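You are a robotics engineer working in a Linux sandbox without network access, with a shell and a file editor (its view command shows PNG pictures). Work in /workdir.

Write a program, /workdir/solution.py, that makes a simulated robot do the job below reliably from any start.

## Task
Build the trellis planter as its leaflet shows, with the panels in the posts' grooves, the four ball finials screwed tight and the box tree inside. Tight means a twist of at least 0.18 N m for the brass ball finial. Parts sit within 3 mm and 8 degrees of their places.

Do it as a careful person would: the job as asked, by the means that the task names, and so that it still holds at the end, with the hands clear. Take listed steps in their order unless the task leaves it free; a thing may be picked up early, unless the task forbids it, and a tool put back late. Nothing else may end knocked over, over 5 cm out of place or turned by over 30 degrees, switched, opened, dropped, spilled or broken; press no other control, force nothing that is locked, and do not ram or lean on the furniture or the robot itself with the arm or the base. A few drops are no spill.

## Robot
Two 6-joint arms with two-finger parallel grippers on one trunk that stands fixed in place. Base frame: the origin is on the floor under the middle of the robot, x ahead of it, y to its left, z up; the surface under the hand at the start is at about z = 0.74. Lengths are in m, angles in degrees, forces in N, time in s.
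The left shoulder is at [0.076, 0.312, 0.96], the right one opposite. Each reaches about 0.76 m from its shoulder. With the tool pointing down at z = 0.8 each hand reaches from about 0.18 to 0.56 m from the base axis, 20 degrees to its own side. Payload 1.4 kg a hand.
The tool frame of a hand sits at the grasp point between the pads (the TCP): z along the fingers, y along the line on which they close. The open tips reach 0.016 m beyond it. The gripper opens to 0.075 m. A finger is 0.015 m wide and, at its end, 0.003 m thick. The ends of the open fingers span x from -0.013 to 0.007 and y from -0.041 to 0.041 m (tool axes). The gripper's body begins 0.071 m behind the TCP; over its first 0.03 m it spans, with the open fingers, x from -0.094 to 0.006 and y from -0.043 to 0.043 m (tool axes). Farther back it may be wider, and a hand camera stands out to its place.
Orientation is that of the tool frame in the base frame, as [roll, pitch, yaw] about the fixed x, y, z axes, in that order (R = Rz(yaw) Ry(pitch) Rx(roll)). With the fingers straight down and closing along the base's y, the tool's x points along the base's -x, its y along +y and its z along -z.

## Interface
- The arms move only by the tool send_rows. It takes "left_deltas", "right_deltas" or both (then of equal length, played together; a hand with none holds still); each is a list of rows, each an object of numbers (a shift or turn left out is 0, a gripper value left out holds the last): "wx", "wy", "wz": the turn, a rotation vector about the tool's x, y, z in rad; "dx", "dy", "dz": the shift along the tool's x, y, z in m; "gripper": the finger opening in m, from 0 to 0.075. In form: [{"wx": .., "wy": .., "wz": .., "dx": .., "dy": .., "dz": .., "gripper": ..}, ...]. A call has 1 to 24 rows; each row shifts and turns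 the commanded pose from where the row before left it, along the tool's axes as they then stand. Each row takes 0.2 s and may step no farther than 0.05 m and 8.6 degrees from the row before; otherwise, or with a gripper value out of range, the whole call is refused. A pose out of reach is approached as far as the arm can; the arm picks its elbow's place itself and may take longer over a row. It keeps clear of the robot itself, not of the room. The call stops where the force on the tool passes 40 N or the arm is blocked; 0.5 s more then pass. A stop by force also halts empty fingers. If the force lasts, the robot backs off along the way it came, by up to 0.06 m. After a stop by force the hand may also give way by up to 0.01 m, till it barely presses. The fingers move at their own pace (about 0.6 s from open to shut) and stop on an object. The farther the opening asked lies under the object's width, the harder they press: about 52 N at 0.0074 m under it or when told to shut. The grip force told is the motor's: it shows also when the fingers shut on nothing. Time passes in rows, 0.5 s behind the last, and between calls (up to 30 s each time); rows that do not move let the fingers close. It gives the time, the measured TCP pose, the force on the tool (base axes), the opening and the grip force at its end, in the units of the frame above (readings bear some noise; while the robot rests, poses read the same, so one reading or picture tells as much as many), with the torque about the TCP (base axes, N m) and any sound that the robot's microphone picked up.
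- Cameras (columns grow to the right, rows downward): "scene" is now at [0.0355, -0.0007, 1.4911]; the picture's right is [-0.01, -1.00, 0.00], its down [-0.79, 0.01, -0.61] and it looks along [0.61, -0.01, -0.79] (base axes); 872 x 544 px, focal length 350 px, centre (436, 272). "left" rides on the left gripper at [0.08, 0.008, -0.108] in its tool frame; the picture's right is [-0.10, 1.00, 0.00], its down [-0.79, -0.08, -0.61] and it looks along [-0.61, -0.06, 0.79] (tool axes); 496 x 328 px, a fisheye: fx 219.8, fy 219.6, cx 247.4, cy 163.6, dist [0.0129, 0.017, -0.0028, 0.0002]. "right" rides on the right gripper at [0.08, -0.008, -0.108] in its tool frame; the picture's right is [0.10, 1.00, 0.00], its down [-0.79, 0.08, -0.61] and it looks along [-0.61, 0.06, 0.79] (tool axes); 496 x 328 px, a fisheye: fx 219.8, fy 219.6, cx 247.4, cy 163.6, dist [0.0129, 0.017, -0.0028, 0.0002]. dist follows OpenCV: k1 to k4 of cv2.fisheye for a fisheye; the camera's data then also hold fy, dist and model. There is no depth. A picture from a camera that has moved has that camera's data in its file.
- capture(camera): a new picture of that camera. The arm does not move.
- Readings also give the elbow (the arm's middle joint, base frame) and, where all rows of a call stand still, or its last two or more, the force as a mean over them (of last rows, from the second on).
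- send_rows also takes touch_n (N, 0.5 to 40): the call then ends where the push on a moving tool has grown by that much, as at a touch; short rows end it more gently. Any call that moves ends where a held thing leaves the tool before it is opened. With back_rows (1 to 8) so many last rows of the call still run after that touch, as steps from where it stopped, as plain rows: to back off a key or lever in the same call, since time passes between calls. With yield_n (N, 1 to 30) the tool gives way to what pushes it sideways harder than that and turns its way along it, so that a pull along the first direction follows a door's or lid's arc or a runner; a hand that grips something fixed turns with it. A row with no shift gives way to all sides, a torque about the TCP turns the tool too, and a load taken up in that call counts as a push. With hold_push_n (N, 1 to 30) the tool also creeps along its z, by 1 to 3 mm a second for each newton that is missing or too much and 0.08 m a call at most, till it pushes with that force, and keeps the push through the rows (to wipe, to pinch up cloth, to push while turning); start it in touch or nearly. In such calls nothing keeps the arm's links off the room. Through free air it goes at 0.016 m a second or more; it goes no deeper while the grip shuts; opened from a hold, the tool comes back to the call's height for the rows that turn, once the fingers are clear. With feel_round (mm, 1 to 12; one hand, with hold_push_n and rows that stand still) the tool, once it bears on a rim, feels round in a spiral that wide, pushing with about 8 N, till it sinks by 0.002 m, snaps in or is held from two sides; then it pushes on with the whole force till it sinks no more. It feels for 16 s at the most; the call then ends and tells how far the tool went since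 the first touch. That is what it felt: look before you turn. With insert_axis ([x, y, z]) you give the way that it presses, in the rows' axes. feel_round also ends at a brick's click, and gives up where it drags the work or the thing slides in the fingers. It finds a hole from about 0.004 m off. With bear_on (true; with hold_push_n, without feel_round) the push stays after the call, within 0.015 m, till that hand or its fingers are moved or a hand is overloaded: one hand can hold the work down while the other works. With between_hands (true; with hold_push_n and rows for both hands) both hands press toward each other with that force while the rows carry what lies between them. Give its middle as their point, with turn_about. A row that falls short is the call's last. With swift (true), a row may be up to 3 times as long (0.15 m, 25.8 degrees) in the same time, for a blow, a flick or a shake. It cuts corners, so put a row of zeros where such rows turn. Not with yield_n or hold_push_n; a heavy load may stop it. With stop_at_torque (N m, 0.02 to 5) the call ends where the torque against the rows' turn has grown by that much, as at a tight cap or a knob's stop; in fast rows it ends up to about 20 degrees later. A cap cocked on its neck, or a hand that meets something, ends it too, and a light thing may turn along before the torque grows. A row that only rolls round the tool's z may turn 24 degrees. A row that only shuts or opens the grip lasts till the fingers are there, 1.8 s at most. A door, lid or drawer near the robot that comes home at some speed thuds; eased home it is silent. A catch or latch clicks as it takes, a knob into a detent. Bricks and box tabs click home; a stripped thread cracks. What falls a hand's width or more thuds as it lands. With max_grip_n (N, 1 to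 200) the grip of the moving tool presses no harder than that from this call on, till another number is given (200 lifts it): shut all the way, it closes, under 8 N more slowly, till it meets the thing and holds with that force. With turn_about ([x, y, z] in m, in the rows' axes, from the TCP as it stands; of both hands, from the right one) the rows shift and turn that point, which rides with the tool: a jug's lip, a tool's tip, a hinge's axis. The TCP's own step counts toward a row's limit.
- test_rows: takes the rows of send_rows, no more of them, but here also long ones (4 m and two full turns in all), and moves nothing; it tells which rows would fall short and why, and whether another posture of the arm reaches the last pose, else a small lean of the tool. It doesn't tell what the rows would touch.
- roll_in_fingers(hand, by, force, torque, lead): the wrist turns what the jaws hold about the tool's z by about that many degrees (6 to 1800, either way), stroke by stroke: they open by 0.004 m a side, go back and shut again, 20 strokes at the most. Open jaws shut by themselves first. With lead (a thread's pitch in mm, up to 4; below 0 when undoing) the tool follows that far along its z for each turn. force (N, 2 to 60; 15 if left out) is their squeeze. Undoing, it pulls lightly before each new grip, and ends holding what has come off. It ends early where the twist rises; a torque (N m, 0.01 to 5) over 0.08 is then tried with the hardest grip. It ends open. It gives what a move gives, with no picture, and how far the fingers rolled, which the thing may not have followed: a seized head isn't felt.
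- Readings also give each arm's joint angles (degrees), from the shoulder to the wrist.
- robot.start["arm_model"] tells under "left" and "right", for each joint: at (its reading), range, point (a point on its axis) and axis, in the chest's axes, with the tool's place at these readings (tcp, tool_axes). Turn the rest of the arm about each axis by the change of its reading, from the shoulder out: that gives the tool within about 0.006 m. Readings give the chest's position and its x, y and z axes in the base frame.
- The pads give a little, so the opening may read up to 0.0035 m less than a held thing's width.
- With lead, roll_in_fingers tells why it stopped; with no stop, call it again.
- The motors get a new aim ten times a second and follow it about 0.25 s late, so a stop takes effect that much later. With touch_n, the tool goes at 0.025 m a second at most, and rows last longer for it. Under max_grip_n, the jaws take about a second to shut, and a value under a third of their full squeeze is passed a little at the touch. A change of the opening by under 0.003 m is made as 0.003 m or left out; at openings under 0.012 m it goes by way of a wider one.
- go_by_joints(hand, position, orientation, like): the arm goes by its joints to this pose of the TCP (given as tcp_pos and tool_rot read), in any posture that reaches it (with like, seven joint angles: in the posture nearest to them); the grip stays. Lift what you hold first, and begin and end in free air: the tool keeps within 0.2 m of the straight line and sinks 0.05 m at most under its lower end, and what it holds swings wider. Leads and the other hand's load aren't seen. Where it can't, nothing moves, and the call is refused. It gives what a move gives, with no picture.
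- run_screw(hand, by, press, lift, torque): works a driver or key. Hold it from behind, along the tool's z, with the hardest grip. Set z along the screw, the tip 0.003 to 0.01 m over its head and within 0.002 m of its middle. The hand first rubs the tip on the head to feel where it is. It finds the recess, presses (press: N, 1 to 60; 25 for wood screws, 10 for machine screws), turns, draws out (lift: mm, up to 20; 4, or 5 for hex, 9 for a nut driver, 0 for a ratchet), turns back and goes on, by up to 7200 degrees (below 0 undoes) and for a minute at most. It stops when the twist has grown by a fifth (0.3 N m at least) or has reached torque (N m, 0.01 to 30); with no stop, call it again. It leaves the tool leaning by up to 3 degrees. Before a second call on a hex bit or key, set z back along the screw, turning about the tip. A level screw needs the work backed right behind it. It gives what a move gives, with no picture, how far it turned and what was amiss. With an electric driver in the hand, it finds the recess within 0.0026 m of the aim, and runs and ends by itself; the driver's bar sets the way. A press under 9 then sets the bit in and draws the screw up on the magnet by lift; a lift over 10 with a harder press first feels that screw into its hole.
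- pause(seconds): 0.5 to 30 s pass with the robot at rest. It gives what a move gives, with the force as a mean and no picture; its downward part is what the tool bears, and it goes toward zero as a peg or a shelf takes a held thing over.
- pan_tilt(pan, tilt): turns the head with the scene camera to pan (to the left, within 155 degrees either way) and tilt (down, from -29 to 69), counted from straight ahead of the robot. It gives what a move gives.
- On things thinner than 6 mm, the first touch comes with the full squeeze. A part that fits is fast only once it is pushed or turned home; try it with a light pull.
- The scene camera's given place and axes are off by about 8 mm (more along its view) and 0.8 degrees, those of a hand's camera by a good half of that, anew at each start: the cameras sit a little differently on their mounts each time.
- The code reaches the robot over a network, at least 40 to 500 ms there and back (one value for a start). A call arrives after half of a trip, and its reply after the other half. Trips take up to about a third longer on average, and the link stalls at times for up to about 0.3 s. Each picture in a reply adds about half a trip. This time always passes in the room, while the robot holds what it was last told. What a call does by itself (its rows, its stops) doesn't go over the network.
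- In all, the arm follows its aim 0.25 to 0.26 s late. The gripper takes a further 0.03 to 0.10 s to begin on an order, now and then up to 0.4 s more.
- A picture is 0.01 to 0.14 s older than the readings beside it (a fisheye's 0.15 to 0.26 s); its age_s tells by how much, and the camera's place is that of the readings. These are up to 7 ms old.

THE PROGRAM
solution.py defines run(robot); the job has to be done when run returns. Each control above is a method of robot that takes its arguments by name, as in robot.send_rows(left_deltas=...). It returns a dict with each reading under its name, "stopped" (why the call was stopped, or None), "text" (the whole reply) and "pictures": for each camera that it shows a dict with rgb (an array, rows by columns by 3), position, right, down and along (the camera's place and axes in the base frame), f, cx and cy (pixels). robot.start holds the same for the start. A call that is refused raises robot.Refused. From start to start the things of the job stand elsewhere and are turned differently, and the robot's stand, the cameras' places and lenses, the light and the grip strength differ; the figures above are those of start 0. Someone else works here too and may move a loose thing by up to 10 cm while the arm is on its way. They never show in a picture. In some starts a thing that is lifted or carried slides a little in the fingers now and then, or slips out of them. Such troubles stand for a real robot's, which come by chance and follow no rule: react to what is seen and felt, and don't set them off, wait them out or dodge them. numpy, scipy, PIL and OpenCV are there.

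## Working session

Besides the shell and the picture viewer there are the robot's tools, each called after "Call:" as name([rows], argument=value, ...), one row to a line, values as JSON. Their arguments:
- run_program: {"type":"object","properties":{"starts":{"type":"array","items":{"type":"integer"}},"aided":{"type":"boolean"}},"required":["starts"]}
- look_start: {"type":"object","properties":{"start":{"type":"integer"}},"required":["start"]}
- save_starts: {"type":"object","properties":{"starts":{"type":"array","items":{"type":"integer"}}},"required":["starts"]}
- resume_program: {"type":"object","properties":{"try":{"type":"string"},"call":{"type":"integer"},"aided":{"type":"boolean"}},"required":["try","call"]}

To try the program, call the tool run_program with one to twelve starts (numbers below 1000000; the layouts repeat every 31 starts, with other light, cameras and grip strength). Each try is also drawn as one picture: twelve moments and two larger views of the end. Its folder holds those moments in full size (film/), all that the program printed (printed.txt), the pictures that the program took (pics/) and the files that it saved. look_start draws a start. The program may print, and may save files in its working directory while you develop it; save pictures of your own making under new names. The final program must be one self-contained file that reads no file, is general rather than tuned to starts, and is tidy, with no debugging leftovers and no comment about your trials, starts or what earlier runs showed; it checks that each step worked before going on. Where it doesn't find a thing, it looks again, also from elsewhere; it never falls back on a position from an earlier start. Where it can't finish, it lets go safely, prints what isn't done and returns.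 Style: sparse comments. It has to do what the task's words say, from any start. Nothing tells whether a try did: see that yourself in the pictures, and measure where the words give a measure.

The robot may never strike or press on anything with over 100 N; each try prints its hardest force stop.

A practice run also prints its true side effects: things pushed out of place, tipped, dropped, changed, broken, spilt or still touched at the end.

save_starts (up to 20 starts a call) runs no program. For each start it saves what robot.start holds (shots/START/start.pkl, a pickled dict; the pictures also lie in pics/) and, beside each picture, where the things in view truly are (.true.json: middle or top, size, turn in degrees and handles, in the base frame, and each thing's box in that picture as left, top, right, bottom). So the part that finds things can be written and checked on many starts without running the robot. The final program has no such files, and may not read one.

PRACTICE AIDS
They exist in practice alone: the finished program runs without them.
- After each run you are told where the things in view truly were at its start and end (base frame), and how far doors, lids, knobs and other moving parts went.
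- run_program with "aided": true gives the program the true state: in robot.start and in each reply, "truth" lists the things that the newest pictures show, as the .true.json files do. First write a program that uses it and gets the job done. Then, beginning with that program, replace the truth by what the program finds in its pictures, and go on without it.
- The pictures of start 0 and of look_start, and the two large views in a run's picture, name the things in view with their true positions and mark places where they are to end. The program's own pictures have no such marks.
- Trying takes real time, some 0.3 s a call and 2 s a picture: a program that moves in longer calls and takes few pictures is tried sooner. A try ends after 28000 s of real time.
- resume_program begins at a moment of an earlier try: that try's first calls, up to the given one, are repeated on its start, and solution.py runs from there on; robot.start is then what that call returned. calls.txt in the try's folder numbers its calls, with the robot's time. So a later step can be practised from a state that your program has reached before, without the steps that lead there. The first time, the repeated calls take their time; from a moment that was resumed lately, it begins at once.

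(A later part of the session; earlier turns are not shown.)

```bash
cd /workdir; cat src/f_cell.py; cat src/b_shapes.py
```

```text
# ---------------------------------------------------------------- the work cell

PARKED = {side: shift(0.25, 0.46 * sign, 0.98) @ pointing(25 * sign) for side, sign in SIGN.items()}
ON_TABLE = (doubt((1, 1, 0), (0, 0, 0.6)), 0.0), (doubt((7, 7, 0), (0, 0, 4)), 0.1)
IN_HAND = ((doubt((0.4, 0, 0.4), (0, 0.4, 0)), 0.0), (doubt((0.6, 0, 0.6), (0, 4, 0)), 0.03),
           (doubt((5, 0.5, 5), (1, 8, 1)), 0.17))
TWISTED_IN_HAND = ((doubt((6, 0.5, 6), (3, 22, 3)), 0.2),)
GRIPPED = doubt((1.2, 0.5, 1.2), (0.7, 1.3, 0.7))
SEATED = doubt((0.4, 0.4, 2), (0.2, 0.2, 2))
UNFIT, UNSEEN = 1000.0, shift(x=2.0)
CLEAR_SIGHT = unit([-0.27, 0, 1])
MASSES = {'post': 0.025, 'panel': 0.02, 'rim': 0.08, 'finial': 0.07, 'tree': 0.21}
OPENINGS = {'post': 42 * MM, 'panel': 30 * MM, 'rim': 45 * MM, 'finial': 45 * MM, 'tree': FULL_OPENING}


def raised(pose, height):
    return shift(z=height) @ pose


def levelled(pose, z=TABLE):
    return standing(*pose[:2, 3], z, yaw_of(pose))


def bearing(side, point):
    offset = point - shoulder(side)
    return np.degrees(np.arctan2(offset[1], offset[0]))


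class Thing(Frame):
    """`sure`: its pose is known. `stray`: it may have fallen. `homes`: where it came from and was to go."""

    def __init__(self, kind, parent, local):
        super().__init__(parent, local, SHAPES[kind])
        self.kind, self.sure, self.stray, self.homes = kind, parent is not None, False, []

    @property
    def skin(self):
        return apply(self.pose, self.shape.skin)


class Cell:
    """The robot and what it knows of the things on the table."""

    def __init__(self, robot):
        self.robot, self.estimate, self.things = robot, Estimate(), []
        self.arms = {side: Arm(robot, side, self.estimate) for side in SIGN}
        self.neck = Frame(None, np.eye(4))
        self.eye = self.estimate.forget(Frame(self.neck, np.eye(4)), doubt((8, 8, 11), 0.9))
        self.base, self.rack, self.rest, self.rim, self.tree = map(self.add, ('base', 'rack', 'rest', 'rim', 'tree'))
        for k, x in enumerate(RACK_ROW):
            self.add('post', self.rack, standing(x, 0, RACK_TOP, 90 * k - 90), doubt((0.5, 0.5, 0.2), (0.2, 0.2, 1)))
            self.add('panel', self.rack, standing(x, 130 * MM, 9.7 * MM, -90), doubt((0.5, 0.5, 0.3), (1, 0.2, 0.5)))
        self.finials = [self.add('finial') for _ in range(4)]
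        self.table_edge, self.focus, self.failures, self.balked = None, None, 0, []

    def add(self, kind, parent=None, local=UNSEEN, spread=np.zeros(6)):
        self.things.append(self.estimate.forget(Thing(kind, parent, local), spread))
        return self.things[-1]

    def group(self, root):
        return [root] + [thing for thing in self.things if thing.parent is root]

    def screens(self):
        hands = [piece for arm in self.arms.values() for piece in arm.bulk]
        return [thing for thing in self.things if thing.sure] + hands

    def cheapest(self, options):
        """The best of (cost, choice) pairs. After a failure, chance has a say, so that it tries another way."""
        options = [option for option in options if option[0] < UNFIT]
        if not options:
            raise OutOfReach('neither hand can get at it')
        chance = self.estimate.random.normal(0, 3.0 * min(self.failures, 4), len(options))
        return options[np.argmin([cost for cost, _ in options] + chance)][1]

    # -------- looking

    def picture(self, arm, kind=View):
        return kind(self.robot.capture(camera=arm.side)['pictures'][arm.side], arm.camera)

    def calibrate(self, arm):
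        """Finds where the hand's camera really sits, from its own fingers."""
        for opening in (FULL_OPENING, 30 * MM, 50 * MM):
            arm.grip(opening)
            self.estimate.find(self.picture(arm), arm.outlines, (), 0.5)

    def track(self, view, frame, bodies, cases, enough=0.93):
        """Finds bodies that ride on a frame. Each case is a spread of its moves and a toll for assuming it."""
        before, found, best = self.estimate.state(), None, 0.3 if self.failures else 0.42
        for spread, toll in cases:
            if best + toll < enough:
                self.estimate.restore(before)
                self.estimate.loosen(frame, spread)
                share = self.estimate.find(view, bodies, self.screens(), best + toll)
                if share >= best + toll:
                    found, best = self.estimate.state(), share - toll
        self.estimate.restore(found or before)
        if not found:
            raise Trouble(f'the {bodies[0].kind} is not where it was')

    def in_view(self, view, root):
        return sum(Edges(view, body, self.screens()).extent() for body in self.group(root)) > 2 * LEAST_EDGE

    def look(self, arm, root=None, holder=None):
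        """Checks on a thing that stands on the table, and on what this hand or the other one holds."""
        view, holder = self.picture(arm), holder or arm
        if root and self.in_view(view, root):
            self.track(view, root, self.group(root), ON_TABLE, 0.68)
        if arm.held and arm.held.kind == 'panel':
            # Seen edge on, a panel does not show how it has slid in the fingers.
            self.estimate.loosen(arm.palm, doubt((0, 0.2, 0), (0.2, 0, 0.2)))
            self.estimate.find(view, [arm.held], self.screens(), 0.5)
        elif holder.held:
            twisted = self.failures or holder is not arm
            self.track(view, holder.palm, [holder.held], IN_HAND + (TWISTED_IN_HAND if twisted else ()))
        return view

    # -------- moving

    def room(self, arm, pose, opening, ignore=()):
        """How far the hand, at this pose, stays from the things and the table."""
        points = np.vstack([thing.skin for thing in self.things if thing not in ignore and thing is not arm.held])
        places = [pose @ shift(y=opening / 2), pose @ shift(y=-opening / 2), pose, pose @ arm.housing.local,
                  link_frames(arm.side, arm.solve(pose)[0])[4]]
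        shapes = [piece.shape for piece in (*arm.bulk, arm.housing)] + [WRIST]
        least = 1.0
        for shape, place, reach, sink in zip(shapes, places, (0.14, 0.14, 0.22, 0.07, 0.15), (10 * MM, 10 * MM, 0, 0, 0)):
            near = points[np.linalg.norm(points - place[:3, 3], axis=1) < reach]
            if len(near):
                least = min(least, shape.distance(apply(inv(place), near)))
            least = min(least, apply(place, shape.skin)[:, 2].min() - TABLE + sink)
        return least

    def strain(self, arm, poses, opening=None, ignore=()):
        """A cost for tool poses that are near the limits of reach, close to other things or were blocked before."""
        margin = min(arm.margin(pose) for pose in poses)
        if margin < 2:
            return UNFIT
        cost = max(16 - margin, 0) ** 2 / 8
        cost += 30 * sum(np.all(np.less(apart(poses[0], pose), (0.02, 18))) for pose in self.balked)
        if opening is not None:
            room = min(self.room(arm, pose, opening, ignore) for pose in poses) / MM
            cost += UNFIT if room < 1 else max(14 - room, 0) ** 2 / 6
        return cost

    def hand_points(self, arm, pose):
        """Points on the hand and its load at a tool pose."""
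        pieces = [piece for piece in (*arm.bulk, arm.housing, arm.held) if piece]
        return np.vstack([apply(pose @ inv(arm.pose) @ piece.pose, piece.shape.skin) for piece in pieces])

    def lowest(self, arm, pose):
        return self.hand_points(arm, pose)[:, 2].min()

    def sighting(self, arm, spot, aside, lean, height):
        """A tool pose, `height` above a spot, from which the camera sees it clear of the fingers."""
        tool = pointing(bearing(arm.side, spot) + aside, lean)
        eye, sight = apply(tool, arm.camera.local[:3, 3]), apply(tool, CLEAR_SIGHT)
        return shift(*spot - eye + sight * (height + eye[2]) / sight[2]) @ tool

    def overhead(self, arm, pose, floor):
        """A pose near this one, well within reach, at which the hand and its load stay above `floor`."""
        inward, shifts = unit((shoulder(arm.side) - pose[:3, 3]) * [1, 1, 0]), np.arange(-16, 41) * 5 * MM
        easy = shift(*pose[:3, 3]) @ pointing(bearing(arm.side, pose[:3, 3]), 15)
        for share in (0.0, 0.2, 0.4, 0.7, 1.0):
            high = between(pose, easy, share)
            high = raised(high, max(floor - self.lowest(arm, high), 0))
            margins = np.array([arm.margin(shift(*inward * by) @ high) for by in shifts])
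            if margins.max() > 4:
                break
        cost = np.abs(shifts) / MM + 6 * np.maximum(12 - margins, 0) + 100 * np.maximum(4 - margins, 0)
        return shift(*inward * shifts[cost.argmin()]) @ high

    def draw_out(self, arm):
        """Lifts the hand and its load straight out of the planter."""
        height = TABLE + STUD_TOP + 10 * MM - self.lowest(arm, arm.pose)
        if height > 5 * MM and np.abs(apply(inv(self.base.pose), arm.pose[:3, 3])[:2]).max() < 0.08:
            arm.rise(height, free=False)

    def fly(self, arm, goal, opening=None):
        """Rises over whatever stands on the way and moves to a place above the goal."""
        self.draw_out(arm)
        way = np.linspace(arm.pose[:2, 3], goal[:2, 3], 12)
        points = np.vstack([thing.skin for thing in self.things if thing is not arm.held])
        near = np.linalg.norm(points[:, None, :2] - way, axis=2).min(1) < 0.1
        floor = points[near, 2].max(initial=TABLE + 0.135) + 0.025
        high, goal = self.overhead(arm, arm.pose, floor), self.overhead(arm, goal, floor)
        if apart(high, arm.pose)[0] > 8 * MM:
            arm.line(high)
        middle = forward(arm.side, (arm.joints + arm.solve(goal)[0]) / 2)
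        if self.lowest(arm, middle) < floor - 0.02:
            arm.swing(self.overhead(arm, middle, floor))
        arm.swing(goal, opening=opening)

    def park(self, arm):
        goal = PARKED[arm.side]
        if arm.held:
            yaw = 10 * SIGN[arm.side] - heading(arm.pose)
            goal = standing(0.4, 0.42 * SIGN[arm.side], 0.98, yaw) @ pose_of(arm.pose[:3, :3], 0)
        if apart(arm.pose, goal)[0] > 0.05:
            self.fly(arm, goal)

    def clear_way(self, arm=None):
        for other in self.arms.values():
            if other is not arm:
                self.park(other)

    # -------- handling

    def reach_for(self, arm, thing, hold, opening, away=0.03 * UP):
        """Brings the open fingers round a thing; `hold` is the tool's pose in its frame."""
        root = thing.parent or thing
        self.clear_way(arm)
        self.fly(arm, shift(*away + 0.03 * UP) @ thing.pose @ hold, opening)
        self.look(arm, root)
        for share in (1.0, 0.6):
            arm.line(shift(*share * away) @ thing.pose @ hold)
            self.look(arm, root)
        if arm.settle(thing.pose @ hold) > 6.5 * MM:
            self.balked.append(thing.pose @ hold)
            raise Trouble(f'the fingers do not get round the {thing.kind}')

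    def attach(self, arm, part, local):
        part.homes, part.pivot = [Frame(part.parent, part.local)], np.eye(4)
        part.parent, part.local, arm.held, arm.palm.local = arm.palm, local, part, np.eye(4)
        self.estimate.forget(part, np.zeros(6))
        self.estimate.forget(arm.palm, GRIPPED)

    def take(self, arm, part, hold, errand, grasp=None):
        """Picks a part up for an errand. Where it must be met at a slant, as `grasp`, it settles into `hold` once free."""
        meet, self.focus = hold if grasp is None else grasp, part
        away = -0.06 * (part.pose @ meet)[:3, 2] if part.kind == 'tree' else 0.03 * UP
        self.reach_for(arm, part, meet, OPENINGS[part.kind], away)
        x, _, z = step_between(arm.pose, part.pose @ meet)[:3]
        arm.grip(0, 200 if grasp is None else 6)
        if not -5 * MM < arm.gap - WIDTHS[part.kind] < 9 * MM:
            raise Trouble(f'the fingers missed the {part.kind}')
        self.attach(arm, part, shift(x, 0, z) @ inv(hold))
        arm.load, arm.errand, arm.tries = MASSES[part.kind], errand, 0
        arm.line(raised(arm.pose, 0.024), speed=0.01)
        if grasp is not None:
            arm.grip(0)
        self.look(arm)

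    def detach(self, arm, target, local, spread):
        part, arm.held, arm.load, arm.errand = arm.held, None, 0.0, None
        part.parent, part.local = target, local
        self.estimate.forget(part, spread)

    def let_go(self, arm, target, seat, spread=SEATED, opening=0.0):
        """Opens the fingers and draws them clear of a tree's crown."""
        kind = arm.held.kind
        self.detach(arm, target, seat, spread)
        arm.relax()
        arm.grip(np.clip(arm.gap + 0.016, opening, FULL_OPENING))
        if kind == 'tree':
            arm.line(arm.pose @ shift(z=-0.06))


# ---------------------------------------------------------------- shapes

class Shape:
    """A part's edges as sample points and its bulk as convex solids. Given in mm, kept in m."""

    def __init__(self, spacing=2.5):
        self.spacing = spacing * MM
        self.samples = np.zeros((0, 13))
        self.cones, self.balls, self.solids, self.hulls, self.paints = [], [], [], [], []
        self.skin = np.zeros((0, 3))

    def edge(self, a, b, face1, face2, weight=1.0):
        a, b = np.array(a) * MM, np.array(b) * MM
        count = max(2, round(np.linalg.norm(b - a) / self.spacing))
        rows = [np.r_[a + f * (b - a), unit(b - a), face1, face2, weight]
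                for f in (np.arange(count) + 0.75) / (count + 0.5)]
        self.samples = np.vstack([self.samples, rows])

    def outline(self, corners, z, face, weight=1.0):
        """A level polygon; material lies to the left of its sides."""
        for a, b in zip(corners, np.roll(corners, -1, axis=0)):
            self.edge([*a, z], [*b, z], face, unit([b[1] - a[1], a[0] - b[0], 0]), weight)

    def uprights(self, corners, z0, z1, weight=1.0):
        for a, b, c in zip(np.roll(corners, 1, axis=0), corners, np.roll(corners, -1, axis=0)):
            n1, n2 = unit([b[1] - a[1], a[0] - b[0], 0]), unit([c[1] - b[1], b[0] - c[0], 0])
            if np.cross(n1, n2)[2] > 0:
                self.edge([*b, z0], [*b, z1], n1, n2, weight)

    def circle(self, centre, radius, face, outward=1.0, weight=1.0):
        ways = np.c_[ring(1.0, max(10, round(2 * np.pi * radius * MM / self.spacing)))]
        rows = [np.r_[(np.array(centre) + radius * np.r_[way, 0]) * MM, -way[1], way[0], 0, face, outward * way, 0, weight]
                for way in ways]
        self.samples = np.vstack([self.samples, rows])

    def cone(self, centre, z0, r0, z1, r1, weight=1.0):
        self.cones.append((np.array(centre) * MM, z0 * MM, r0 * MM, z1 * MM, r1 * MM, weight))

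    def ball(self, centre, radius, lowest, weight=1.0):
        self.balls.append((np.array(centre) * MM, radius * MM, lowest * MM, weight))

    def solid(self, corners):
        corners = np.array(corners) * MM
        hull = ConvexHull(corners)
        self.hulls.append(corners)
        self.solids.append(np.unique(hull.equations.round(7), axis=0))
        for i, j in {tuple(sorted(pair)) for face in hull.simplices for pair in itertools.combinations(face, 2)}:
            count = int(np.linalg.norm(corners[i] - corners[j]) / (12 * MM)) + 2
            self.skin = np.vstack([self.skin, np.linspace(corners[i], corners[j], count)])
        self.skin = np.unique(self.skin.round(5), axis=0)

    def prism(self, corners, z0, z1, top=None):
        top = corners if top is None else top
        self.solid([[*c, z0] for c in corners] + [[*c, z1] for c in top])

    def paint(self, tint, spots, z, weight=1.0):
        """Spots at which a picture shows this colour, or, with a weight below 0, does not."""
        self.paints.append((tint, np.array([[*spot, h] for spot in spots for h in np.ravel(z)]) * MM, weight))

    def edges_from(self, eye):
        """Points, tangents and weights of the edges that face the eye."""
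        point, tangent, n1, n2 = (self.samples[:, i:i + 3] for i in (0, 3, 6, 9))
        sight = unit(eye - point)
        facing = np.maximum((sight * n1).sum(1), (sight * n2).sum(1)) > 0.08
        parts = [np.c_[point, tangent, self.samples[:, 12]][facing]]
        for centre, z0, r0, z1, r1, weight in self.cones:
            count = max(2, round((z1 - z0) / self.spacing))
            f = (np.arange(count) + 0.75) / (count + 0.5)
            slope, off = (r1 - r0) / (z1 - z0), eye[:2] - centre
            cosine = (r0 + slope * (eye[2] - z0)) / np.linalg.norm(off)
            for side in (1, -1) if abs(cosine) < 0.95 else ():
                a = np.arctan2(off[1], off[0]) + side * np.arccos(cosine)
                out = np.array([np.cos(a), np.sin(a), 0])
                point = np.r_[centre, z0] + np.outer(f * (z1 - z0), UP) + np.outer(r0 + f * (r1 - r0), out)
                parts.append(np.c_[point, np.tile(np.r_[unit(UP + slope * out), weight], (count, 1))])
        for centre, radius, lowest, weight in self.balls:
            sight, sine = unit(eye - centre), radius / np.linalg.norm(eye - centre)
            across = unit(np.cross(sight, [0.1, 0.2, 1]))
            ways = ring(1.0, max(24, round(7 * radius / self.spacing))) @ [across, np.cross(sight, across)]
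            point = centre + radius * (sine * sight + np.sqrt(1 - sine ** 2) * ways)
            parts.append(np.c_[point, np.cross(sight, ways), np.full(len(ways), weight)][point[:, 2] > lowest])
        return np.vstack(parts)

    def hides(self, eye, points):
        hidden = np.zeros(len(points), bool)
        for planes in self.solids:
            height = points @ planes[:, :3].T + planes[:, 3]
            rate = planes[:, :3] @ eye + planes[:, 3] - height
            crossing = -height / np.where(np.abs(rate) < 1e-9, 1e-9, rate)
            enter = np.where(rate < -1e-9, crossing, 0).max(1)
            hidden |= np.where(rate < -1e-9, 1, crossing).min(1) > np.maximum(enter, 0)
        return hidden

    def distance(self, points):
        """A lower bound on how far the nearest of the points lies outside."""
        return min(((points @ planes[:, :3].T + planes[:, 3]).max(1).min() for planes in self.solids), default=1.0)


def square(half_x, half_y=None, centre=(0.0, 0.0)):
    half_y = half_x if half_y is None else half_y
    return np.array([[-half_x, -half_y], [half_x, -half_y], [half_x, half_y], [-half_x, half_y]]) + centre


def ring(radius, count=12):
    angles = np.arange(count) * 2 * np.pi / count
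    return radius * np.column_stack([np.cos(angles), np.sin(angles)])


def border(half):
    return np.vstack([square(half), square(half, half / 3), square(half / 3, half)])


def base_shape():
    shape = Shape(3.0)
    shape.outline(square(75.6), 26, UP)
    shape.outline(square(75.8), 8, -UP, 0.3)
    shape.uprights(square(75.6), 10, 24, 0.3)
    shape.prism(square(74.8), 8.5, 25.5)
    shape.circle([0, 0, 31], 31.9, UP, -1, 0.3)
    for corner in square(56):
        shape.uprights(square(4, centre=corner), 28, 103, 0.5)
        shape.cone(corner, 113, 2.5, 131, 2.5)
        shape.prism(square(3.6, centre=corner), 26, 108)
        shape.prism(ring(2.1, 6) + corner, 108, 133)
    shape.paint('slate', np.vstack([border(67), square(12)]), 26)
    shape.paint('slate', border(90), 20, -1.0)
    return shape


def post_shape():
    shape, h, g, d = Shape(2.0), 12, 3.8, 7.55
    section = np.array([[-h, -h], [h, -h], [h, -g], [d, -g], [d, g], [h, g],
                        [h, h], [g, h], [g, d], [-g, d], [-g, h], [-h, h]])
    shape.outline(section, 86, UP, 1.5)
    shape.outline(square(4.5)[::-1], 86, UP, 1.5)
    shape.outline(section, 0, -UP, 0.7)
    shape.uprights(section, 1, 85, 0.5)
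    shape.prism(square(11.6), 0.4, 85.6)
    shape.paint('green', square(7), (8, 43, 78), 0.4)
    return shape


def panel_shape():
    shape = Shape(2.5)
    shape.outline(square(47.5, 3), 85, UP)
    shape.outline(square(47.5, 3), 0, -UP, 0.8)
    shape.uprights(square(47.5, 3), 1, 84, 0.8)
    shape.prism(square(47.1, 2.7), 0.4, 84.6)
    shape.paint('white', [(-42, 0), (42, 0)], (6, 30, 55, 79), 0.2)
    shape.paint('white', [(-15, 0), (15, 0)], (6, 79), 0.1)
    return shape


def rack_shape():
    shape = Shape(5.0)
    shape.outline(square(112.5, 125, (0, 75)), 8, UP, 0.3)
    shape.prism(square(112, 124.5, (0, 75)), 0, 7.5)
    shape.prism(square(103, 57, (0, 130)), 7, 26)
    shape.paint('board', border(1) * [102, 115] + [0, 75], 8, 0.6)
    shape.paint('board', border(1) * [125, 138] + [0, 75], 0, -0.6)
    return shape


def rim_shape():
    shape = Shape(3.0)
    shape.outline(square(71), 10, UP)
    shape.outline(square(71), 0, -UP, 0.5)
    shape.uprights(square(71), 1, 9, 0.5)
    shape.outline(square(44)[::-1], 10, UP)
    for corner in square(56):
        shape.circle([*corner, 10], 3.5, UP, -1)
    for quarter in range(4):
        shape.prism(square(70.6, 13.1, (0, 57.5)) @ turn('z', 90 * quarter)[:2, :2], 0.4, 9.6)
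    shape.paint('green', np.vstack([border(64), border(51)]), 10)
    shape.paint('green', np.vstack([border(84), square(28)]), 10, -1.0)
    return shape


def finial_shape():
    shape = Shape(1.6)
    shape.ball([0, 0, BALL_HEIGHT / MM], 13.45, 10)
    shape.circle([0, 0, 0], 9, -UP, 1, 0.7)
    shape.circle([0, 0, 2.5], 9, UP, 1, 0.7)
    shape.prism(ring(8.6), 0.3, 2.2)
    shape.prism(ring(6), 2, 9)
    shape.solid([[*c, BALL_HEIGHT / MM + z] for z, r in ((-11.5, 5), (-5, 11.4), (5, 11.4), (11.5, 5)) for c in ring(r)])
    shape.paint('brass', ring(8, 8), 19.5)
    shape.paint('brass', ring(23, 10), 19.5, -2.0)
    return shape


def tree_shape():
    shape = Shape(3.0)
    shape.cone([0, 0], 3, 28.3, 72, 34.9)
    shape.cone([0, 0], 77, 39, 89, 39)
    shape.circle([0, 0, 0], 28, -UP, 1, 0.5)
    shape.circle([0, 0, 76], 39, -UP, 1, 0.5)
    shape.circle([0, 0, 90], 39, UP)
    shape.circle([0, 0, 90], 31, UP, -1, 0.5)
    shape.cone([0, 0], 97, 4, 137, 3.7)
    shape.ball([0, 0, CROWN_HEIGHT / MM], 27.5, 143, 0.5)
    shape.prism(ring(27.5, 16), 0.5, 76, ring(34.6, 16))
    shape.prism(ring(38.5, 16), 76.5, 89.5)
    shape.prism(ring(3.2, 6), 89, 142)
    shape.solid([[*c, CROWN_HEIGHT / MM + z] for z, r in ((-25, 10), (-11, 24.5), (11, 24.5), (25, 10)) for c in ring(r)])
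    shape.paint('clay', np.vstack([ring(20, 8)]), (5, 30))
    shape.paint('clay', ring(50, 10), 10, -0.5)
    shape.paint('green', ring(17, 6), (90, 167), 0.6)
    return shape


def finger_shapes(mirror):
    """One finger, from its pad's plane outward: the edges that the hand's camera sees, and its bulk."""
    outer = np.array([[5.82, 3.24, 14], [6.26, 4.36, 6], [5.73, 6.41, -4], [7.16, 8.08, -16],
                      [6.34, 15.08, -30], [6.45, 19.87, -42]])
    inner = np.array([[-6.53, 0.21, 14], [-14.38, 0.1, 5], [-26.04, 0.71, -8], [-45.76, 2.1, -30]])
    tip = np.array([[5.82, 0.6, 15.85], [5.82, 2.85, 15.85]])
    flip, toward_camera = np.array([1, mirror, 1]), unit([0.6, 0, -0.8])
    edges, bulk = Shape(1.8), Shape()
    for line in (outer, inner, tip):
        for a, b in zip(line * flip, line[1:] * flip):
            edges.edge(a, b, toward_camera, toward_camera, 2.0 if line is tip else 1.0)
    for z0, z1 in ((17, -16), (-16, -72)):
        corners = []
        for z in (z0, z1):
            back = np.interp(z, [-72, -30, -8, 17], [-85, -47, -27.5, -6])
            thick = np.interp(z, [-72, -16, 17], [36, 10, 4.5])
            corners += [[x, y, z] for x in (8, back) for y in (-1, thick if x > 0 else 0.8 * thick)]
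        bulk.solid(np.array(corners) * flip)
    return edges, bulk


def hand_shape():
    shape = Shape()
    shape.prism(square(52, 68, (-43, 0)), -110, -67)
    shape.prism(ring(36, 8) + [-44, 0], -200, -110)
    return shape


def block_shape(corners, z0, z1):
    shape = Shape()
    shape.prism(corners, z0, z1)
    return shape


SLAB_TOP, POST_TOP, RIM_TOP, STUD_TOP = 26 * MM, 112 * MM, 122 * MM, 133 * MM
POST_LENGTH, PANEL_HEIGHT, ROD_OFFSET = 86 * MM, 85 * MM, 56 * MM
BALL_HEIGHT, CROWN_HEIGHT = 19.5 * MM, 167 * MM
REST_TOP, RACK_TOP, RACK_ROW = 17 * MM, 8 * MM, np.array([-87, -29, 29, 87]) * MM
SHAPES = {'base': base_shape(), 'post': post_shape(), 'panel': panel_shape(), 'rack': rack_shape(),
          'rim': rim_shape(), 'rest': block_shape(square(75), 0, 16), 'finial': finial_shape(), 'tree': tree_shape()}
CAMERA_HOUSING, WRIST = block_shape(square(18), -34, 2), block_shape(square(61, 35, (26, 0)), -36, 100)
```

```bash
cd /workdir; cat src/h_build.py
```

```text
# ---------------------------------------------------------------- the job

BUILD_SPOT, BUILD_SPREAD = np.array([0.32, 0.025]), np.array([0.005, 0.012])
ROD_GRIP, ABOVE_RODS, ABOVE_STUDS = 75 * MM, 78 * MM, STUD_TOP + 13 * MM
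HAULED = (doubt((2, 1, 2), (1.5, 2.5, 4)), 0.0), (doubt((4, 2, 4), (3, 5, 8)), 0.08)
CLEARANCES = {'post': 2.0 * MM, 'panel': 1.2 * MM, 'rim': 1.3 * MM, 'finial': 1.2 * MM}
STUD_LEAD, TREE_LIFT = 5.5 * MM, RIM_TOP - SLAB_TOP + 0.045
SCREW_TORQUE, LEAST_TURNS = 0.26, 4.5
PATIENCE = 24


def corner(index, height):
    """A pose on one of the base's rods; a post there has its grooves facing its neighbours."""
    return turn('z', 90 * index) @ shift(-ROD_OFFSET, -ROD_OFFSET, height)


def side_of(index):
    return turn('z', 90 * index) @ shift(0, -ROD_OFFSET, SLAB_TOP)


class Fitting:
    """A held part's way into its seat on the base, and the search for the hole."""

    def __init__(self, arm, base, seat):
        self.arm, self.part, self.base, self.seat, self.watchers = arm, arm.held, base, seat, [arm]
        self.part.homes[1:] = [Frame(base, seat)]
        self.aside = np.zeros(3)
        self.spots = table_grid((-6 * MM, 6.1 * MM), (-6 * MM, 6.1 * MM), MM / 2) * [1, 1, 0]
        ahead = unit(self.goal(0)[:3, 0] * [1, 1, 0])
        self.odds = (1 + (self.spots @ ahead / (3 * MM)) ** 2 + (self.spots @ np.cross(UP, ahead) / (2 * MM)) ** 2) ** -2

    @property
    def offset(self):
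        return self.part.at - (self.base.pose @ self.seat)[:3, 3]

    @property
    def height(self):
        return self.offset[2]

    def goal(self, height):
        """The tool's pose that holds the part this far above its seat."""
        return shift(*self.aside + height * UP) @ self.base.pose @ self.seat @ self.arm.hold

    def missed(self):
        """Notes that the hole is not where the part stands, and aims at the likeliest place left."""
        gaps = np.linalg.norm((self.spots - self.offset)[:, :2], axis=1)
        self.odds *= 1 - 0.8 * np.exp(-(gaps / CLEARANCES[self.part.kind]) ** 2)
        self.aside = self.spots[self.odds.argmax()]

    def lower(self, height):
        """Goes down for as long as the part follows. Returns whether it came that low."""
        while self.height > height + 2 * MM:
            before = self.height
            self.arm.line(self.goal(max(before - 25 * MM, height)), free=False, speed=0.01)
            if self.height > before - MM:
                break
        return self.height < height + 8 * MM


class Builder(Searcher):

    def __init__(self, robot):
        super().__init__(robot)
        self.turns, self.tight, self.site, self.shaken = {}, [], None, False

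    def loose(self, kind):
        return [thing for thing in self.things if thing.kind == kind and thing.parent is not self.base]

    def prepare(self):
        for arm in self.arms.values():
            self.park(arm)
            self.calibrate(arm)
        self.survey()

    # -------- the base

    def plan_slide(self):
        """A way for the base across the table to where both hands reach all over it."""
        step, grid = 0.01, table_grid((0.22, 0.72), (-0.25, 0.25), 0.01)
        others = np.vstack([thing.skin for thing in self.things if thing not in self.group(self.base)])
        others = np.unique(others[:, :2].round(2), axis=0)
        room = np.abs(grid[:, None, :2] - others).max(2).min(1) - 86 * MM
        room = np.minimum(room, grid[:, 0] - 70 * MM - self.table_edge)
        toll = 1 + np.maximum(25 - room / MM, 0) ** 2 / 60
        lengths = np.linalg.norm(grid[:, None] - grid, axis=2) / step
        graph = np.where(lengths < 2.3, lengths * (toll + toll[:, None]) / 2, 0)
        start = np.linalg.norm(grid - self.base.at, axis=1).argmin()
        cost, previous = dijkstra(graph, indices=start, return_predecessors=True)
        route = [(cost + toll + (((grid[:, :2] - BUILD_SPOT) / BUILD_SPREAD) ** 2).sum(1)).argmin()]
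        while route[0] != start:
            route.insert(0, previous[route[0]])
        return grid[route]

    def askew(self):
        return wrap(yaw_of(self.base.pose), 90)

    def off_site(self, slack=1.0):
        return np.linalg.norm(self.site - self.base.at) > 0.015 * slack or abs(self.askew()) > 10 * slack

    def plan_pull(self, route):
        spots = list(route[::-2][::-1][1:]) + [route[-1]] * 2
        turns = np.minimum(6.0 * np.arange(1, len(spots) + 1), abs(self.askew())) * np.sign(self.askew())
        legs = [standing(*spot, yaw_of(self.base.pose) - by) for spot, by in zip(spots, turns)]
        way, group, options = unit(spots[:3][-1] - self.base.at), self.group(self.base), []
        for arm, rod, quarter, lean in itertools.product(self.arms.values(), range(4), range(4), (20, 30, 40)):
            hold = corner(rod, ROD_GRIP) @ pointing(90 * quarter, lean)
            start = self.base.pose @ hold
            cost = self.strain(arm, [raised(start, ABOVE_RODS)])
            cost += self.strain(arm, [start], 0.03) if cost < UNFIT else 0
            count = 0
            while cost < UNFIT and count < len(legs) and self.strain(arm, [legs[count] @ hold], 0.03, group) < 22:
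                count += 1
            if count >= 2:
                lever = (start[:3, 3] - self.base.at) / ROD_OFFSET
                drift = np.sign(np.cross(lever, way)[2])
                cost += 3 * drift * self.askew() - 8 * lever @ way - 4 * min(count, 6) + lean / 10
                options.append((cost, (arm, hold, legs[:count], drift)))
        return self.cheapest(options)

    def pull(self, arm, hold, legs, drift):
        """Pulls the base by one rod and turns it square, till another rod should take over."""
        self.reach_for(arm, self.base, hold, 0.04, ABOVE_RODS * UP)
        arm.grip(0)
        if arm.gap < 5 * MM:
            raise Trouble('the fingers missed the rod')
        self.attach(arm, self.base, inv(hold))
        lead = np.zeros(6)
        try:
            for leg in legs:
                lead = arm.haul(leg @ hold, lead)
                self.track(self.picture(arm), arm.palm, self.group(self.base), HAULED)
                if drift * self.askew() > 7 or apart(leg, self.base.pose)[0] > 0.05:
                    break
        finally:
            self.let_go(arm, None, levelled(self.base.pose), doubt((5, 5, 0.3), (0.1, 0.1, 3)), 0.04)
            arm.rise(ABOVE_RODS)
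        self.look(arm, self.base)

    def slide_base(self):
        for _ in range(10):
            route = self.plan_slide()
            self.site = route[-1]
            if not self.off_site():
                return
            self.pull(*self.plan_pull(route))
        raise Trouble('the base does not come within reach')

    # -------- fitting a held part

    def watch(self, fit):
        """Brings the free hand to where its camera sees the face of a panel above its grooves."""
        arm, place = next(arm for arm in self.arms.values() if not arm.held), self.base.pose @ fit.seat
        busy = KDTree(np.vstack([self.hand_points(fit.arm, fit.goal(height)) for height in (0, 0.07, 0.14)]))
        spot, options = apply(place, POST_LENGTH * UP), []
        for aside, lean, height in itertools.product(range(-30, 31, 15), (25, 35, 45), (0.12, 0.15, 0.18, 0.21)):
            pose = self.sighting(arm, spot, aside, lean, height)
            sight = spot - apply(pose, arm.camera.local[:3, 3])
            gap = busy.query(self.hand_points(arm, pose)[::3])[0].min() / MM
            cost = 100 * np.linalg.norm(sight) - 30 * abs(unit(sight) @ place[:3, 1]) + max(75 - gap, 0) ** 2 / 30
            options.append((cost + self.strain(arm, [pose], FULL_OPENING) if gap > 45 else UNFIT, pose))
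        pose = self.cheapest(options)
        if fit.part.at[1] * SIGN[fit.arm.side] < 0.2:
            self.park(fit.arm)
        self.fly(arm, pose, FULL_OPENING)
        arm.line(pose)
        fit.watchers.append(arm)

    def check(self, fit):
        for arm in fit.watchers:
            self.look(arm, self.base, fit.arm)

    def approach(self, arm, seat, height):
        fit = Fitting(arm, self.base, seat)
        if fit.part.kind == 'panel':
            self.watch(fit)
        self.fly(arm, fit.goal(height))
        arm.line(fit.goal(height))
        self.check(fit)
        return fit

    def leave(self, arm, seat, lift=0.045, spread=SEATED):
        """Lets go, draws the hand back and checks that the part sits where it should."""
        part = arm.held
        try:
            self.let_go(arm, self.base, seat, spread)
            arm.rise(lift)
            seen = agreement([Edges(self.look(arm, self.base), part, self.screens()).measure(1.4)])
            if seen < 0.44 or not in_place(part.local[:3, 3] - seat[:3, 3]):
                raise Trouble(f'the {part.kind} does not sit in its place')
        except Trouble:
            self.mistrust(part)
            raise

    def slide_in(self, arm, seat, entry, release=MM):
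        """Lowers a part over rods or into grooves, which it first meets `entry` above its seat."""
        hover = max(entry + 20 * MM, ABOVE_STUDS - seat[2, 3])
        fit = self.approach(arm, seat, hover)
        for _ in range(10):
            arm.line(fit.goal(hover), fit.goal(entry + 11 * MM), free=False)
            self.check(fit)
            if fit.height < entry + 18 * MM:
                arm.line(fit.goal(entry + 4 * MM), fit.goal(entry - 9 * MM), free=False)
                self.check(fit)
            if fit.height < entry - 4 * MM and tilt_of(fit.part.pose) < 4 and fit.lower(release):
                return self.leave(arm, seat)
            fit.missed()
            arm.rise(hover - fit.height, free=False)
            self.check(fit)
        raise Trouble(f'the {fit.part.kind} does not go in')

    def thread_on(self, arm, seat):
        """Dabs a finial on its stud, here and there, till it sinks to the start of the thread."""
        fit = self.approach(arm, seat, STUD_LEAD + 20 * MM)
        for attempt in range(40):
            arm.line(fit.goal(STUD_LEAD + (6 if attempt % 4 else 11) * MM), free=False)
            if attempt % 4 == 0:
                self.look(arm, self.base)
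            arm.line(fit.goal(STUD_LEAD + 3 * MM), fit.goal(-4 * MM), free=False)
            if fit.height < STUD_LEAD - MM:
                self.look(arm, self.base)
                if fit.height < STUD_LEAD - 3 * MM:
                    return self.leave(arm, seat, 0.03)
            fit.missed()
        raise Trouble('the finial does not go on')

    def centre_in(self, arm, seat):
        """Lowers the tree through the rim, and sets it down again till it stands in the middle."""
        fit = self.approach(arm, seat, TREE_LIFT - 0.01)
        for height in (110 * MM, 75 * MM, 35 * MM):
            arm.line(fit.goal(height))
            self.look(arm, self.base)
        for tolerance in np.linspace(1.3, 2.5, 12) * MM:
            for height in (9 * MM, -3 * MM):
                arm.line(fit.goal(height), free=False)
                self.look(arm, self.base)
            aside = fit.offset * [1, 1, 0]
            if fit.height < 3.5 * MM and np.linalg.norm(aside) < tolerance:
                return self.leave(arm, seat, 0.02, doubt((2, 2, 2), (0.2, 0.2, 2)))
            fit.aside = np.clip(fit.aside - 0.4 * aside, -6 * MM, 6 * MM)
        raise Trouble('the tree does not come to the middle')

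    # -------- choosing a part, a hand and a hold

    def plan(self, kind, seats, ways):
        """The nearest standing part, and the best of its ways that leaves a fitting seat for each of the rest."""
        taken = [thing.local[:2, 3] for thing in self.group(self.base) if thing.kind == kind]
        seats = [seat for seat in seats if all(np.linalg.norm(seat[:2, 3] - spot) > 0.02 for spot in taken)]
        parts = sorted((part for part in self.loose(kind) if not fallen(part)), key=lambda part: part.at[0])
        table = np.full((len(parts), len(seats)), UNFIT)
        options = [list(ways(part, seats, parts[:k + 1])) for k, part in enumerate(parts)]
        for row, choices in zip(table, options):
            for cost, index, _ in choices:
                row[index] = min(row[index], cost)
        best, self.focus = linear_sum_assignment(table)[1][0], parts[0]
        return parts[0], self.cheapest((cost, choice) for cost, index, choice in options[0] if index == best)

    def post_ways(self, post, seats, gone):
        for arm, quarter, lean in itertools.product(self.arms.values(), range(4), (10, 15, 20, 25, 30, 35)):
            hold = shift(z=POST_LENGTH - 7 * MM) @ pointing(90 * quarter, lean) @ shift(x=3 * MM)
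            cost = self.strain(arm, [raised(post.pose @ hold, h) for h in (0, 0.05)], OPENINGS['post'], gone) + lean / 5
            for index, seat in enumerate(seats) if cost < UNFIT else ():
                place = self.base.pose @ seat @ hold
                total = cost + self.strain(arm, [raised(place, STUD_TOP - SLAB_TOP + 0.02)])
                for release in (0.002, 0.008, 0.014, 0.022) if total < UNFIT else ():
                    yield (total + self.strain(arm, [raised(place, release)], 0.04) + release * 700,
                           index, (arm, hold, seat, release))

    def panel_ways(self, panel, seats, gone):
        for arm, half, lean, slant in itertools.product(self.arms.values(), range(2), (0, 10, 20), range(0, 25, 4)):
            depth = (19 if slant <= 4 else 12) * MM
            hold = shift(z=PANEL_HEIGHT - depth) @ pointing(180 * half, lean) @ shift(3 * MM, 0, -16 * MM)
            hinge = shift(z=PANEL_HEIGHT - depth / 2)
            outward = np.sign((panel.at - shoulder(arm.side)) @ panel.pose[:3, 1])
            grasp = hinge @ turn('x', outward * slant) @ inv(hinge) @ hold
            cost = self.strain(arm, [raised(panel.pose @ grasp, h) for h in (0, 0.03)], OPENINGS['panel'], gone)
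            for (index, seat), flip in itertools.product(enumerate(seats), (0, 180)) if cost < UNFIT else ():
                place = self.base.pose @ seat @ turn('z', flip) @ hold
                total = cost + 2 * slant + lean / 5 + self.strain(arm, [raised(place, ABOVE_STUDS - SLAB_TOP)])
                if total < UNFIT:
                    yield (total + self.strain(arm, [place], 0.024),
                           index, (arm, hold, grasp if slant else None, seat @ turn('z', flip)))

    def rim_ways(self, rim, seats, gone):
        for arm, bar, half, lean in itertools.product(self.arms.values(), range(4), range(2), (0, 10, 20, 30)):
            hold = turn('z', 90 * bar) @ shift(0, -57.5 * MM, MM) @ pointing(180 * half, lean) @ shift(z=-16 * MM)
            cost = self.strain(arm, [raised(rim.pose @ hold, h) for h in (0, 0.05)], OPENINGS['rim'], [rim, self.rest])
            for quarter in range(4) if cost < UNFIT else ():
                seat = seats[0] @ turn('z', 90 * quarter)
                place = self.base.pose @ seat @ hold
                total = cost + lean / 5 + apart(place, rim.pose @ hold)[1] / 30
                yield total + self.strain(arm, [place, raised(place, 0.05)]), 0, (arm, hold, seat)

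    def round_ways(self, holds, lift, part, seats, gone):
        """Ways to take a round part and set it down with the hand pointing about away from its shoulder."""
        for arm, (toll, hold), swing in itertools.product(self.arms.values(), holds, (0, -25, 25, -50, 50, -80, 80)):
            hold = turn('z', bearing(arm.side, part.at) + swing - yaw_of(part.pose)) @ hold
            cost = self.strain(arm, [raised(part.pose @ hold, h) for h in (0, 0.03, 0.06)], OPENINGS[part.kind], gone)
            for (index, seat), aside in itertools.product(enumerate(seats), (0, -30, 30)) if cost < UNFIT else ():
                spot = self.base.pose @ seat
                seat = seat @ turn('z', bearing(arm.side, spot[:3, 3]) + aside - heading(spot @ hold))
                place = self.base.pose @ seat @ hold
                total = cost + toll + (abs(swing) + abs(aside)) / 10 + self.strain(arm, [raised(place, lift)])
                yield total + self.strain(arm, [place], OPENINGS[part.kind], gone), index, (arm, hold, seat)

    # -------- the leaflet's steps

    def fetch_post(self):
        post, (arm, hold, seat, release) = self.plan('post', [corner(i, SLAB_TOP) for i in range(4)], self.post_ways)
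        self.take(arm, post, hold, partial(self.slide_in, arm, seat, STUD_TOP - SLAB_TOP, release))

    def fetch_panel(self):
        panel, (arm, hold, grasp, seat) = self.plan('panel', [side_of(i) for i in range(4)], self.panel_ways)
        self.take(arm, panel, hold, partial(self.slide_in, arm, seat, POST_LENGTH), grasp)

    def fetch_rim(self):
        rim, (arm, hold, seat) = self.plan('rim', [shift(z=POST_TOP)], self.rim_ways)
        self.take(arm, rim, hold, partial(self.slide_in, arm, seat, STUD_TOP - POST_TOP))

    def fetch_finial(self):
        holds = [(lean / 5, shift(z=BALL_HEIGHT) @ pointing(0, lean) @ shift(3 * MM, 0, -6 * MM)) for lean in (0, 15, 30, 40)]
        seats = [corner(i, STUD_TOP - STUD_LEAD) for i in range(4)]
        finial, (arm, hold, seat) = self.plan('finial', seats, partial(self.round_ways, holds, 0.03))
        self.turns[finial] = 0.0
        self.take(arm, finial, hold, partial(self.thread_on, arm, seat))

    def fetch_tree(self):
        holds = [(abs(lean - 40) / 5, shift(z=CROWN_HEIGHT) @ pointing(0, lean) @ shift(x=6 * MM)) for lean in range(20, 70, 10)]
        tree, (arm, hold, seat) = self.plan('tree', [shift(z=SLAB_TOP)], partial(self.round_ways, holds, TREE_LIFT))
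        self.take(arm, tree, hold, partial(self.centre_in, arm, seat))

    def tighten(self):
        """Turns a finial down till it meets the torque twice running and goes no farther."""
        finial = min((finial for finial in self.finials if finial not in self.tight), key=lambda finial: finial.at[1])
        self.focus, options = finial, []
        for arm, lean in itertools.product(self.arms.values(), (0, 3, 6)):
            yaw = bearing(arm.side, finial.at) - yaw_of(finial.pose)
            hold = shift(z=BALL_HEIGHT) @ pointing(yaw, lean) @ shift(z=-5 * MM)
            cost = self.strain(arm, [finial.pose @ turn('z', by) @ hold for by in (-20, 0, 20)]) + lean
            options.append((cost + 100 * np.linalg.norm(shoulder(arm.side) - finial.at), (arm, hold)))
        (arm, hold), met, stalls = self.cheapest(options), False, 0
        for _ in range(30):
            height = max(STUD_TOP - STUD_LEAD - self.turns[finial] * THREAD_PITCH, RIM_TOP)
            finial.local = levelled(finial.local, height)
            finial.homes = [Frame(self.base, finial.local)]
            self.estimate.forget(finial, doubt((0.3, 0.3, 0.5), 0))
            if apart(arm.pose, finial.pose @ hold)[0] > 0.06:
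                self.clear_way(arm)
                self.fly(arm, finial.pose @ hold, OPENINGS['finial'])
            arm.line(raised(finial.pose @ hold, 0.015), opening=OPENINGS['finial'])
            self.look(arm, self.base)
            arm.settle(finial.pose @ hold)
            rolled, tight = arm.roll(1260, SCREW_TORQUE)
            self.turns[finial] += rolled / 360
            arm.grip(OPENINGS['finial'])
            stalls = stalls + 1 if rolled < 60 else 0
            if met and tight and stalls and self.turns[finial] > LEAST_TURNS:
                self.tight.append(finial)
                return arm.rise(0.03)
            if stalls > 3:
                break
            met = tight
        raise Trouble('the finial does not come tight')

    # -------- keeping on

    def mistrust(self, part):
        """Has a part looked for again."""
        part.homes = part.homes or [Frame(part.parent, part.local)]
        part.parent, part.local, part.sure, part.stray = None, part.pose, False, True

    def free_hands(self):
        """Notes what has been dropped, opens empty fingers and lifts the hands off the work."""
        for arm in self.arms.values():
            part = arm.held
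            if arm.has_dropped:
                self.detach(arm, None, levelled(part.pose), np.zeros(6))
                self.mistrust(part)
            arm.tries += 1
            arm.grip(0 if arm.held else np.clip(arm.gap + 0.012, 0.03, FULL_OPENING))
            if self.lowest(arm, arm.pose) < TABLE + 0.2:
                arm.rise(0.035, free=False)

    def regroup(self):
        self.free_hands()
        part, self.focus = self.focus, None
        if part and self.failures >= 2 and all(arm.held is not part for arm in self.arms.values()):
            self.mistrust(part)
        self.survey()
        self.shaken = False

    def next_step(self):
        """What to do now, or None once the planter is finished."""
        if self.shaken:
            return self.regroup
        if not self.base.sure:
            return self.prepare
        for arm in self.arms.values():
            if arm.held:
                return arm.errand if arm.tries < 3 else partial(self.set_down, arm)
        bare = len(self.group(self.base)) == 1
        if self.site is None or self.off_site(1 + self.failures / 3 if bare else 3) and (bare or self.failures % 2 == 0):
            return self.slide_base
        for kind, fetch in (('post', self.fetch_post), ('panel', self.fetch_panel), ('rim', self.fetch_rim),
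                            ('finial', self.fetch_finial), ('tree', self.fetch_tree)):
            parts = self.loose(kind)
            unsure, lying = [part for part in parts if not part.sure], [part for part in parts if fallen(part)]
            if kind == 'tree' and len(self.tight) < len(self.finials):
                return self.tighten
            if unsure:
                return partial(self.seek, unsure[0])
            if lying and (self.failures % 2 or len(lying) == len(parts)):
                return partial(self.stand_up, lying[0])
            if parts:
                return fetch
        if any(apart(arm.pose, PARKED[side])[0] > 0.05 for side, arm in self.arms.items()):
            return self.clear_way

    def build(self):
        """Works till the planter is finished, or till too many steps in a row have brought it no further."""
        best, idle, reason = 0, 0, None
        while step := self.next_step():
            if idle > PATIENCE:
                return self.give_up(reason)
            try:
                step()
            except (Trouble, self.robot.Refused, np.linalg.LinAlgError) as trouble:
                self.shaken, self.failures, reason = True, self.failures + 1, trouble
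            done, idle = len(self.group(self.base)) + len(self.tight), idle + 1
            if done > best and not self.shaken:
                best, idle, self.failures, self.focus, self.balked = done, 0, 0, None, []

    def give_up(self, reason):
        steps = [self.free_hands] + [partial(self.set_down, arm) for arm in self.arms.values() if arm.held] + [self.clear_way]
        for step in steps:
            with suppress(Trouble, self.robot.Refused, np.linalg.LinAlgError):
                step()
        left = [f'{len(self.loose(kind))} x {kind} to fit' for kind in MASSES if self.loose(kind)]
        left += [f'{len(self.finials) - len(self.tight)} x finial to tighten'] * (len(self.tight) < len(self.finials))
        print(f'Stopped because {reason}. Not done:', ', '.join(left) or 'parking the arms')


def run(robot):
    Builder(robot).build()
```

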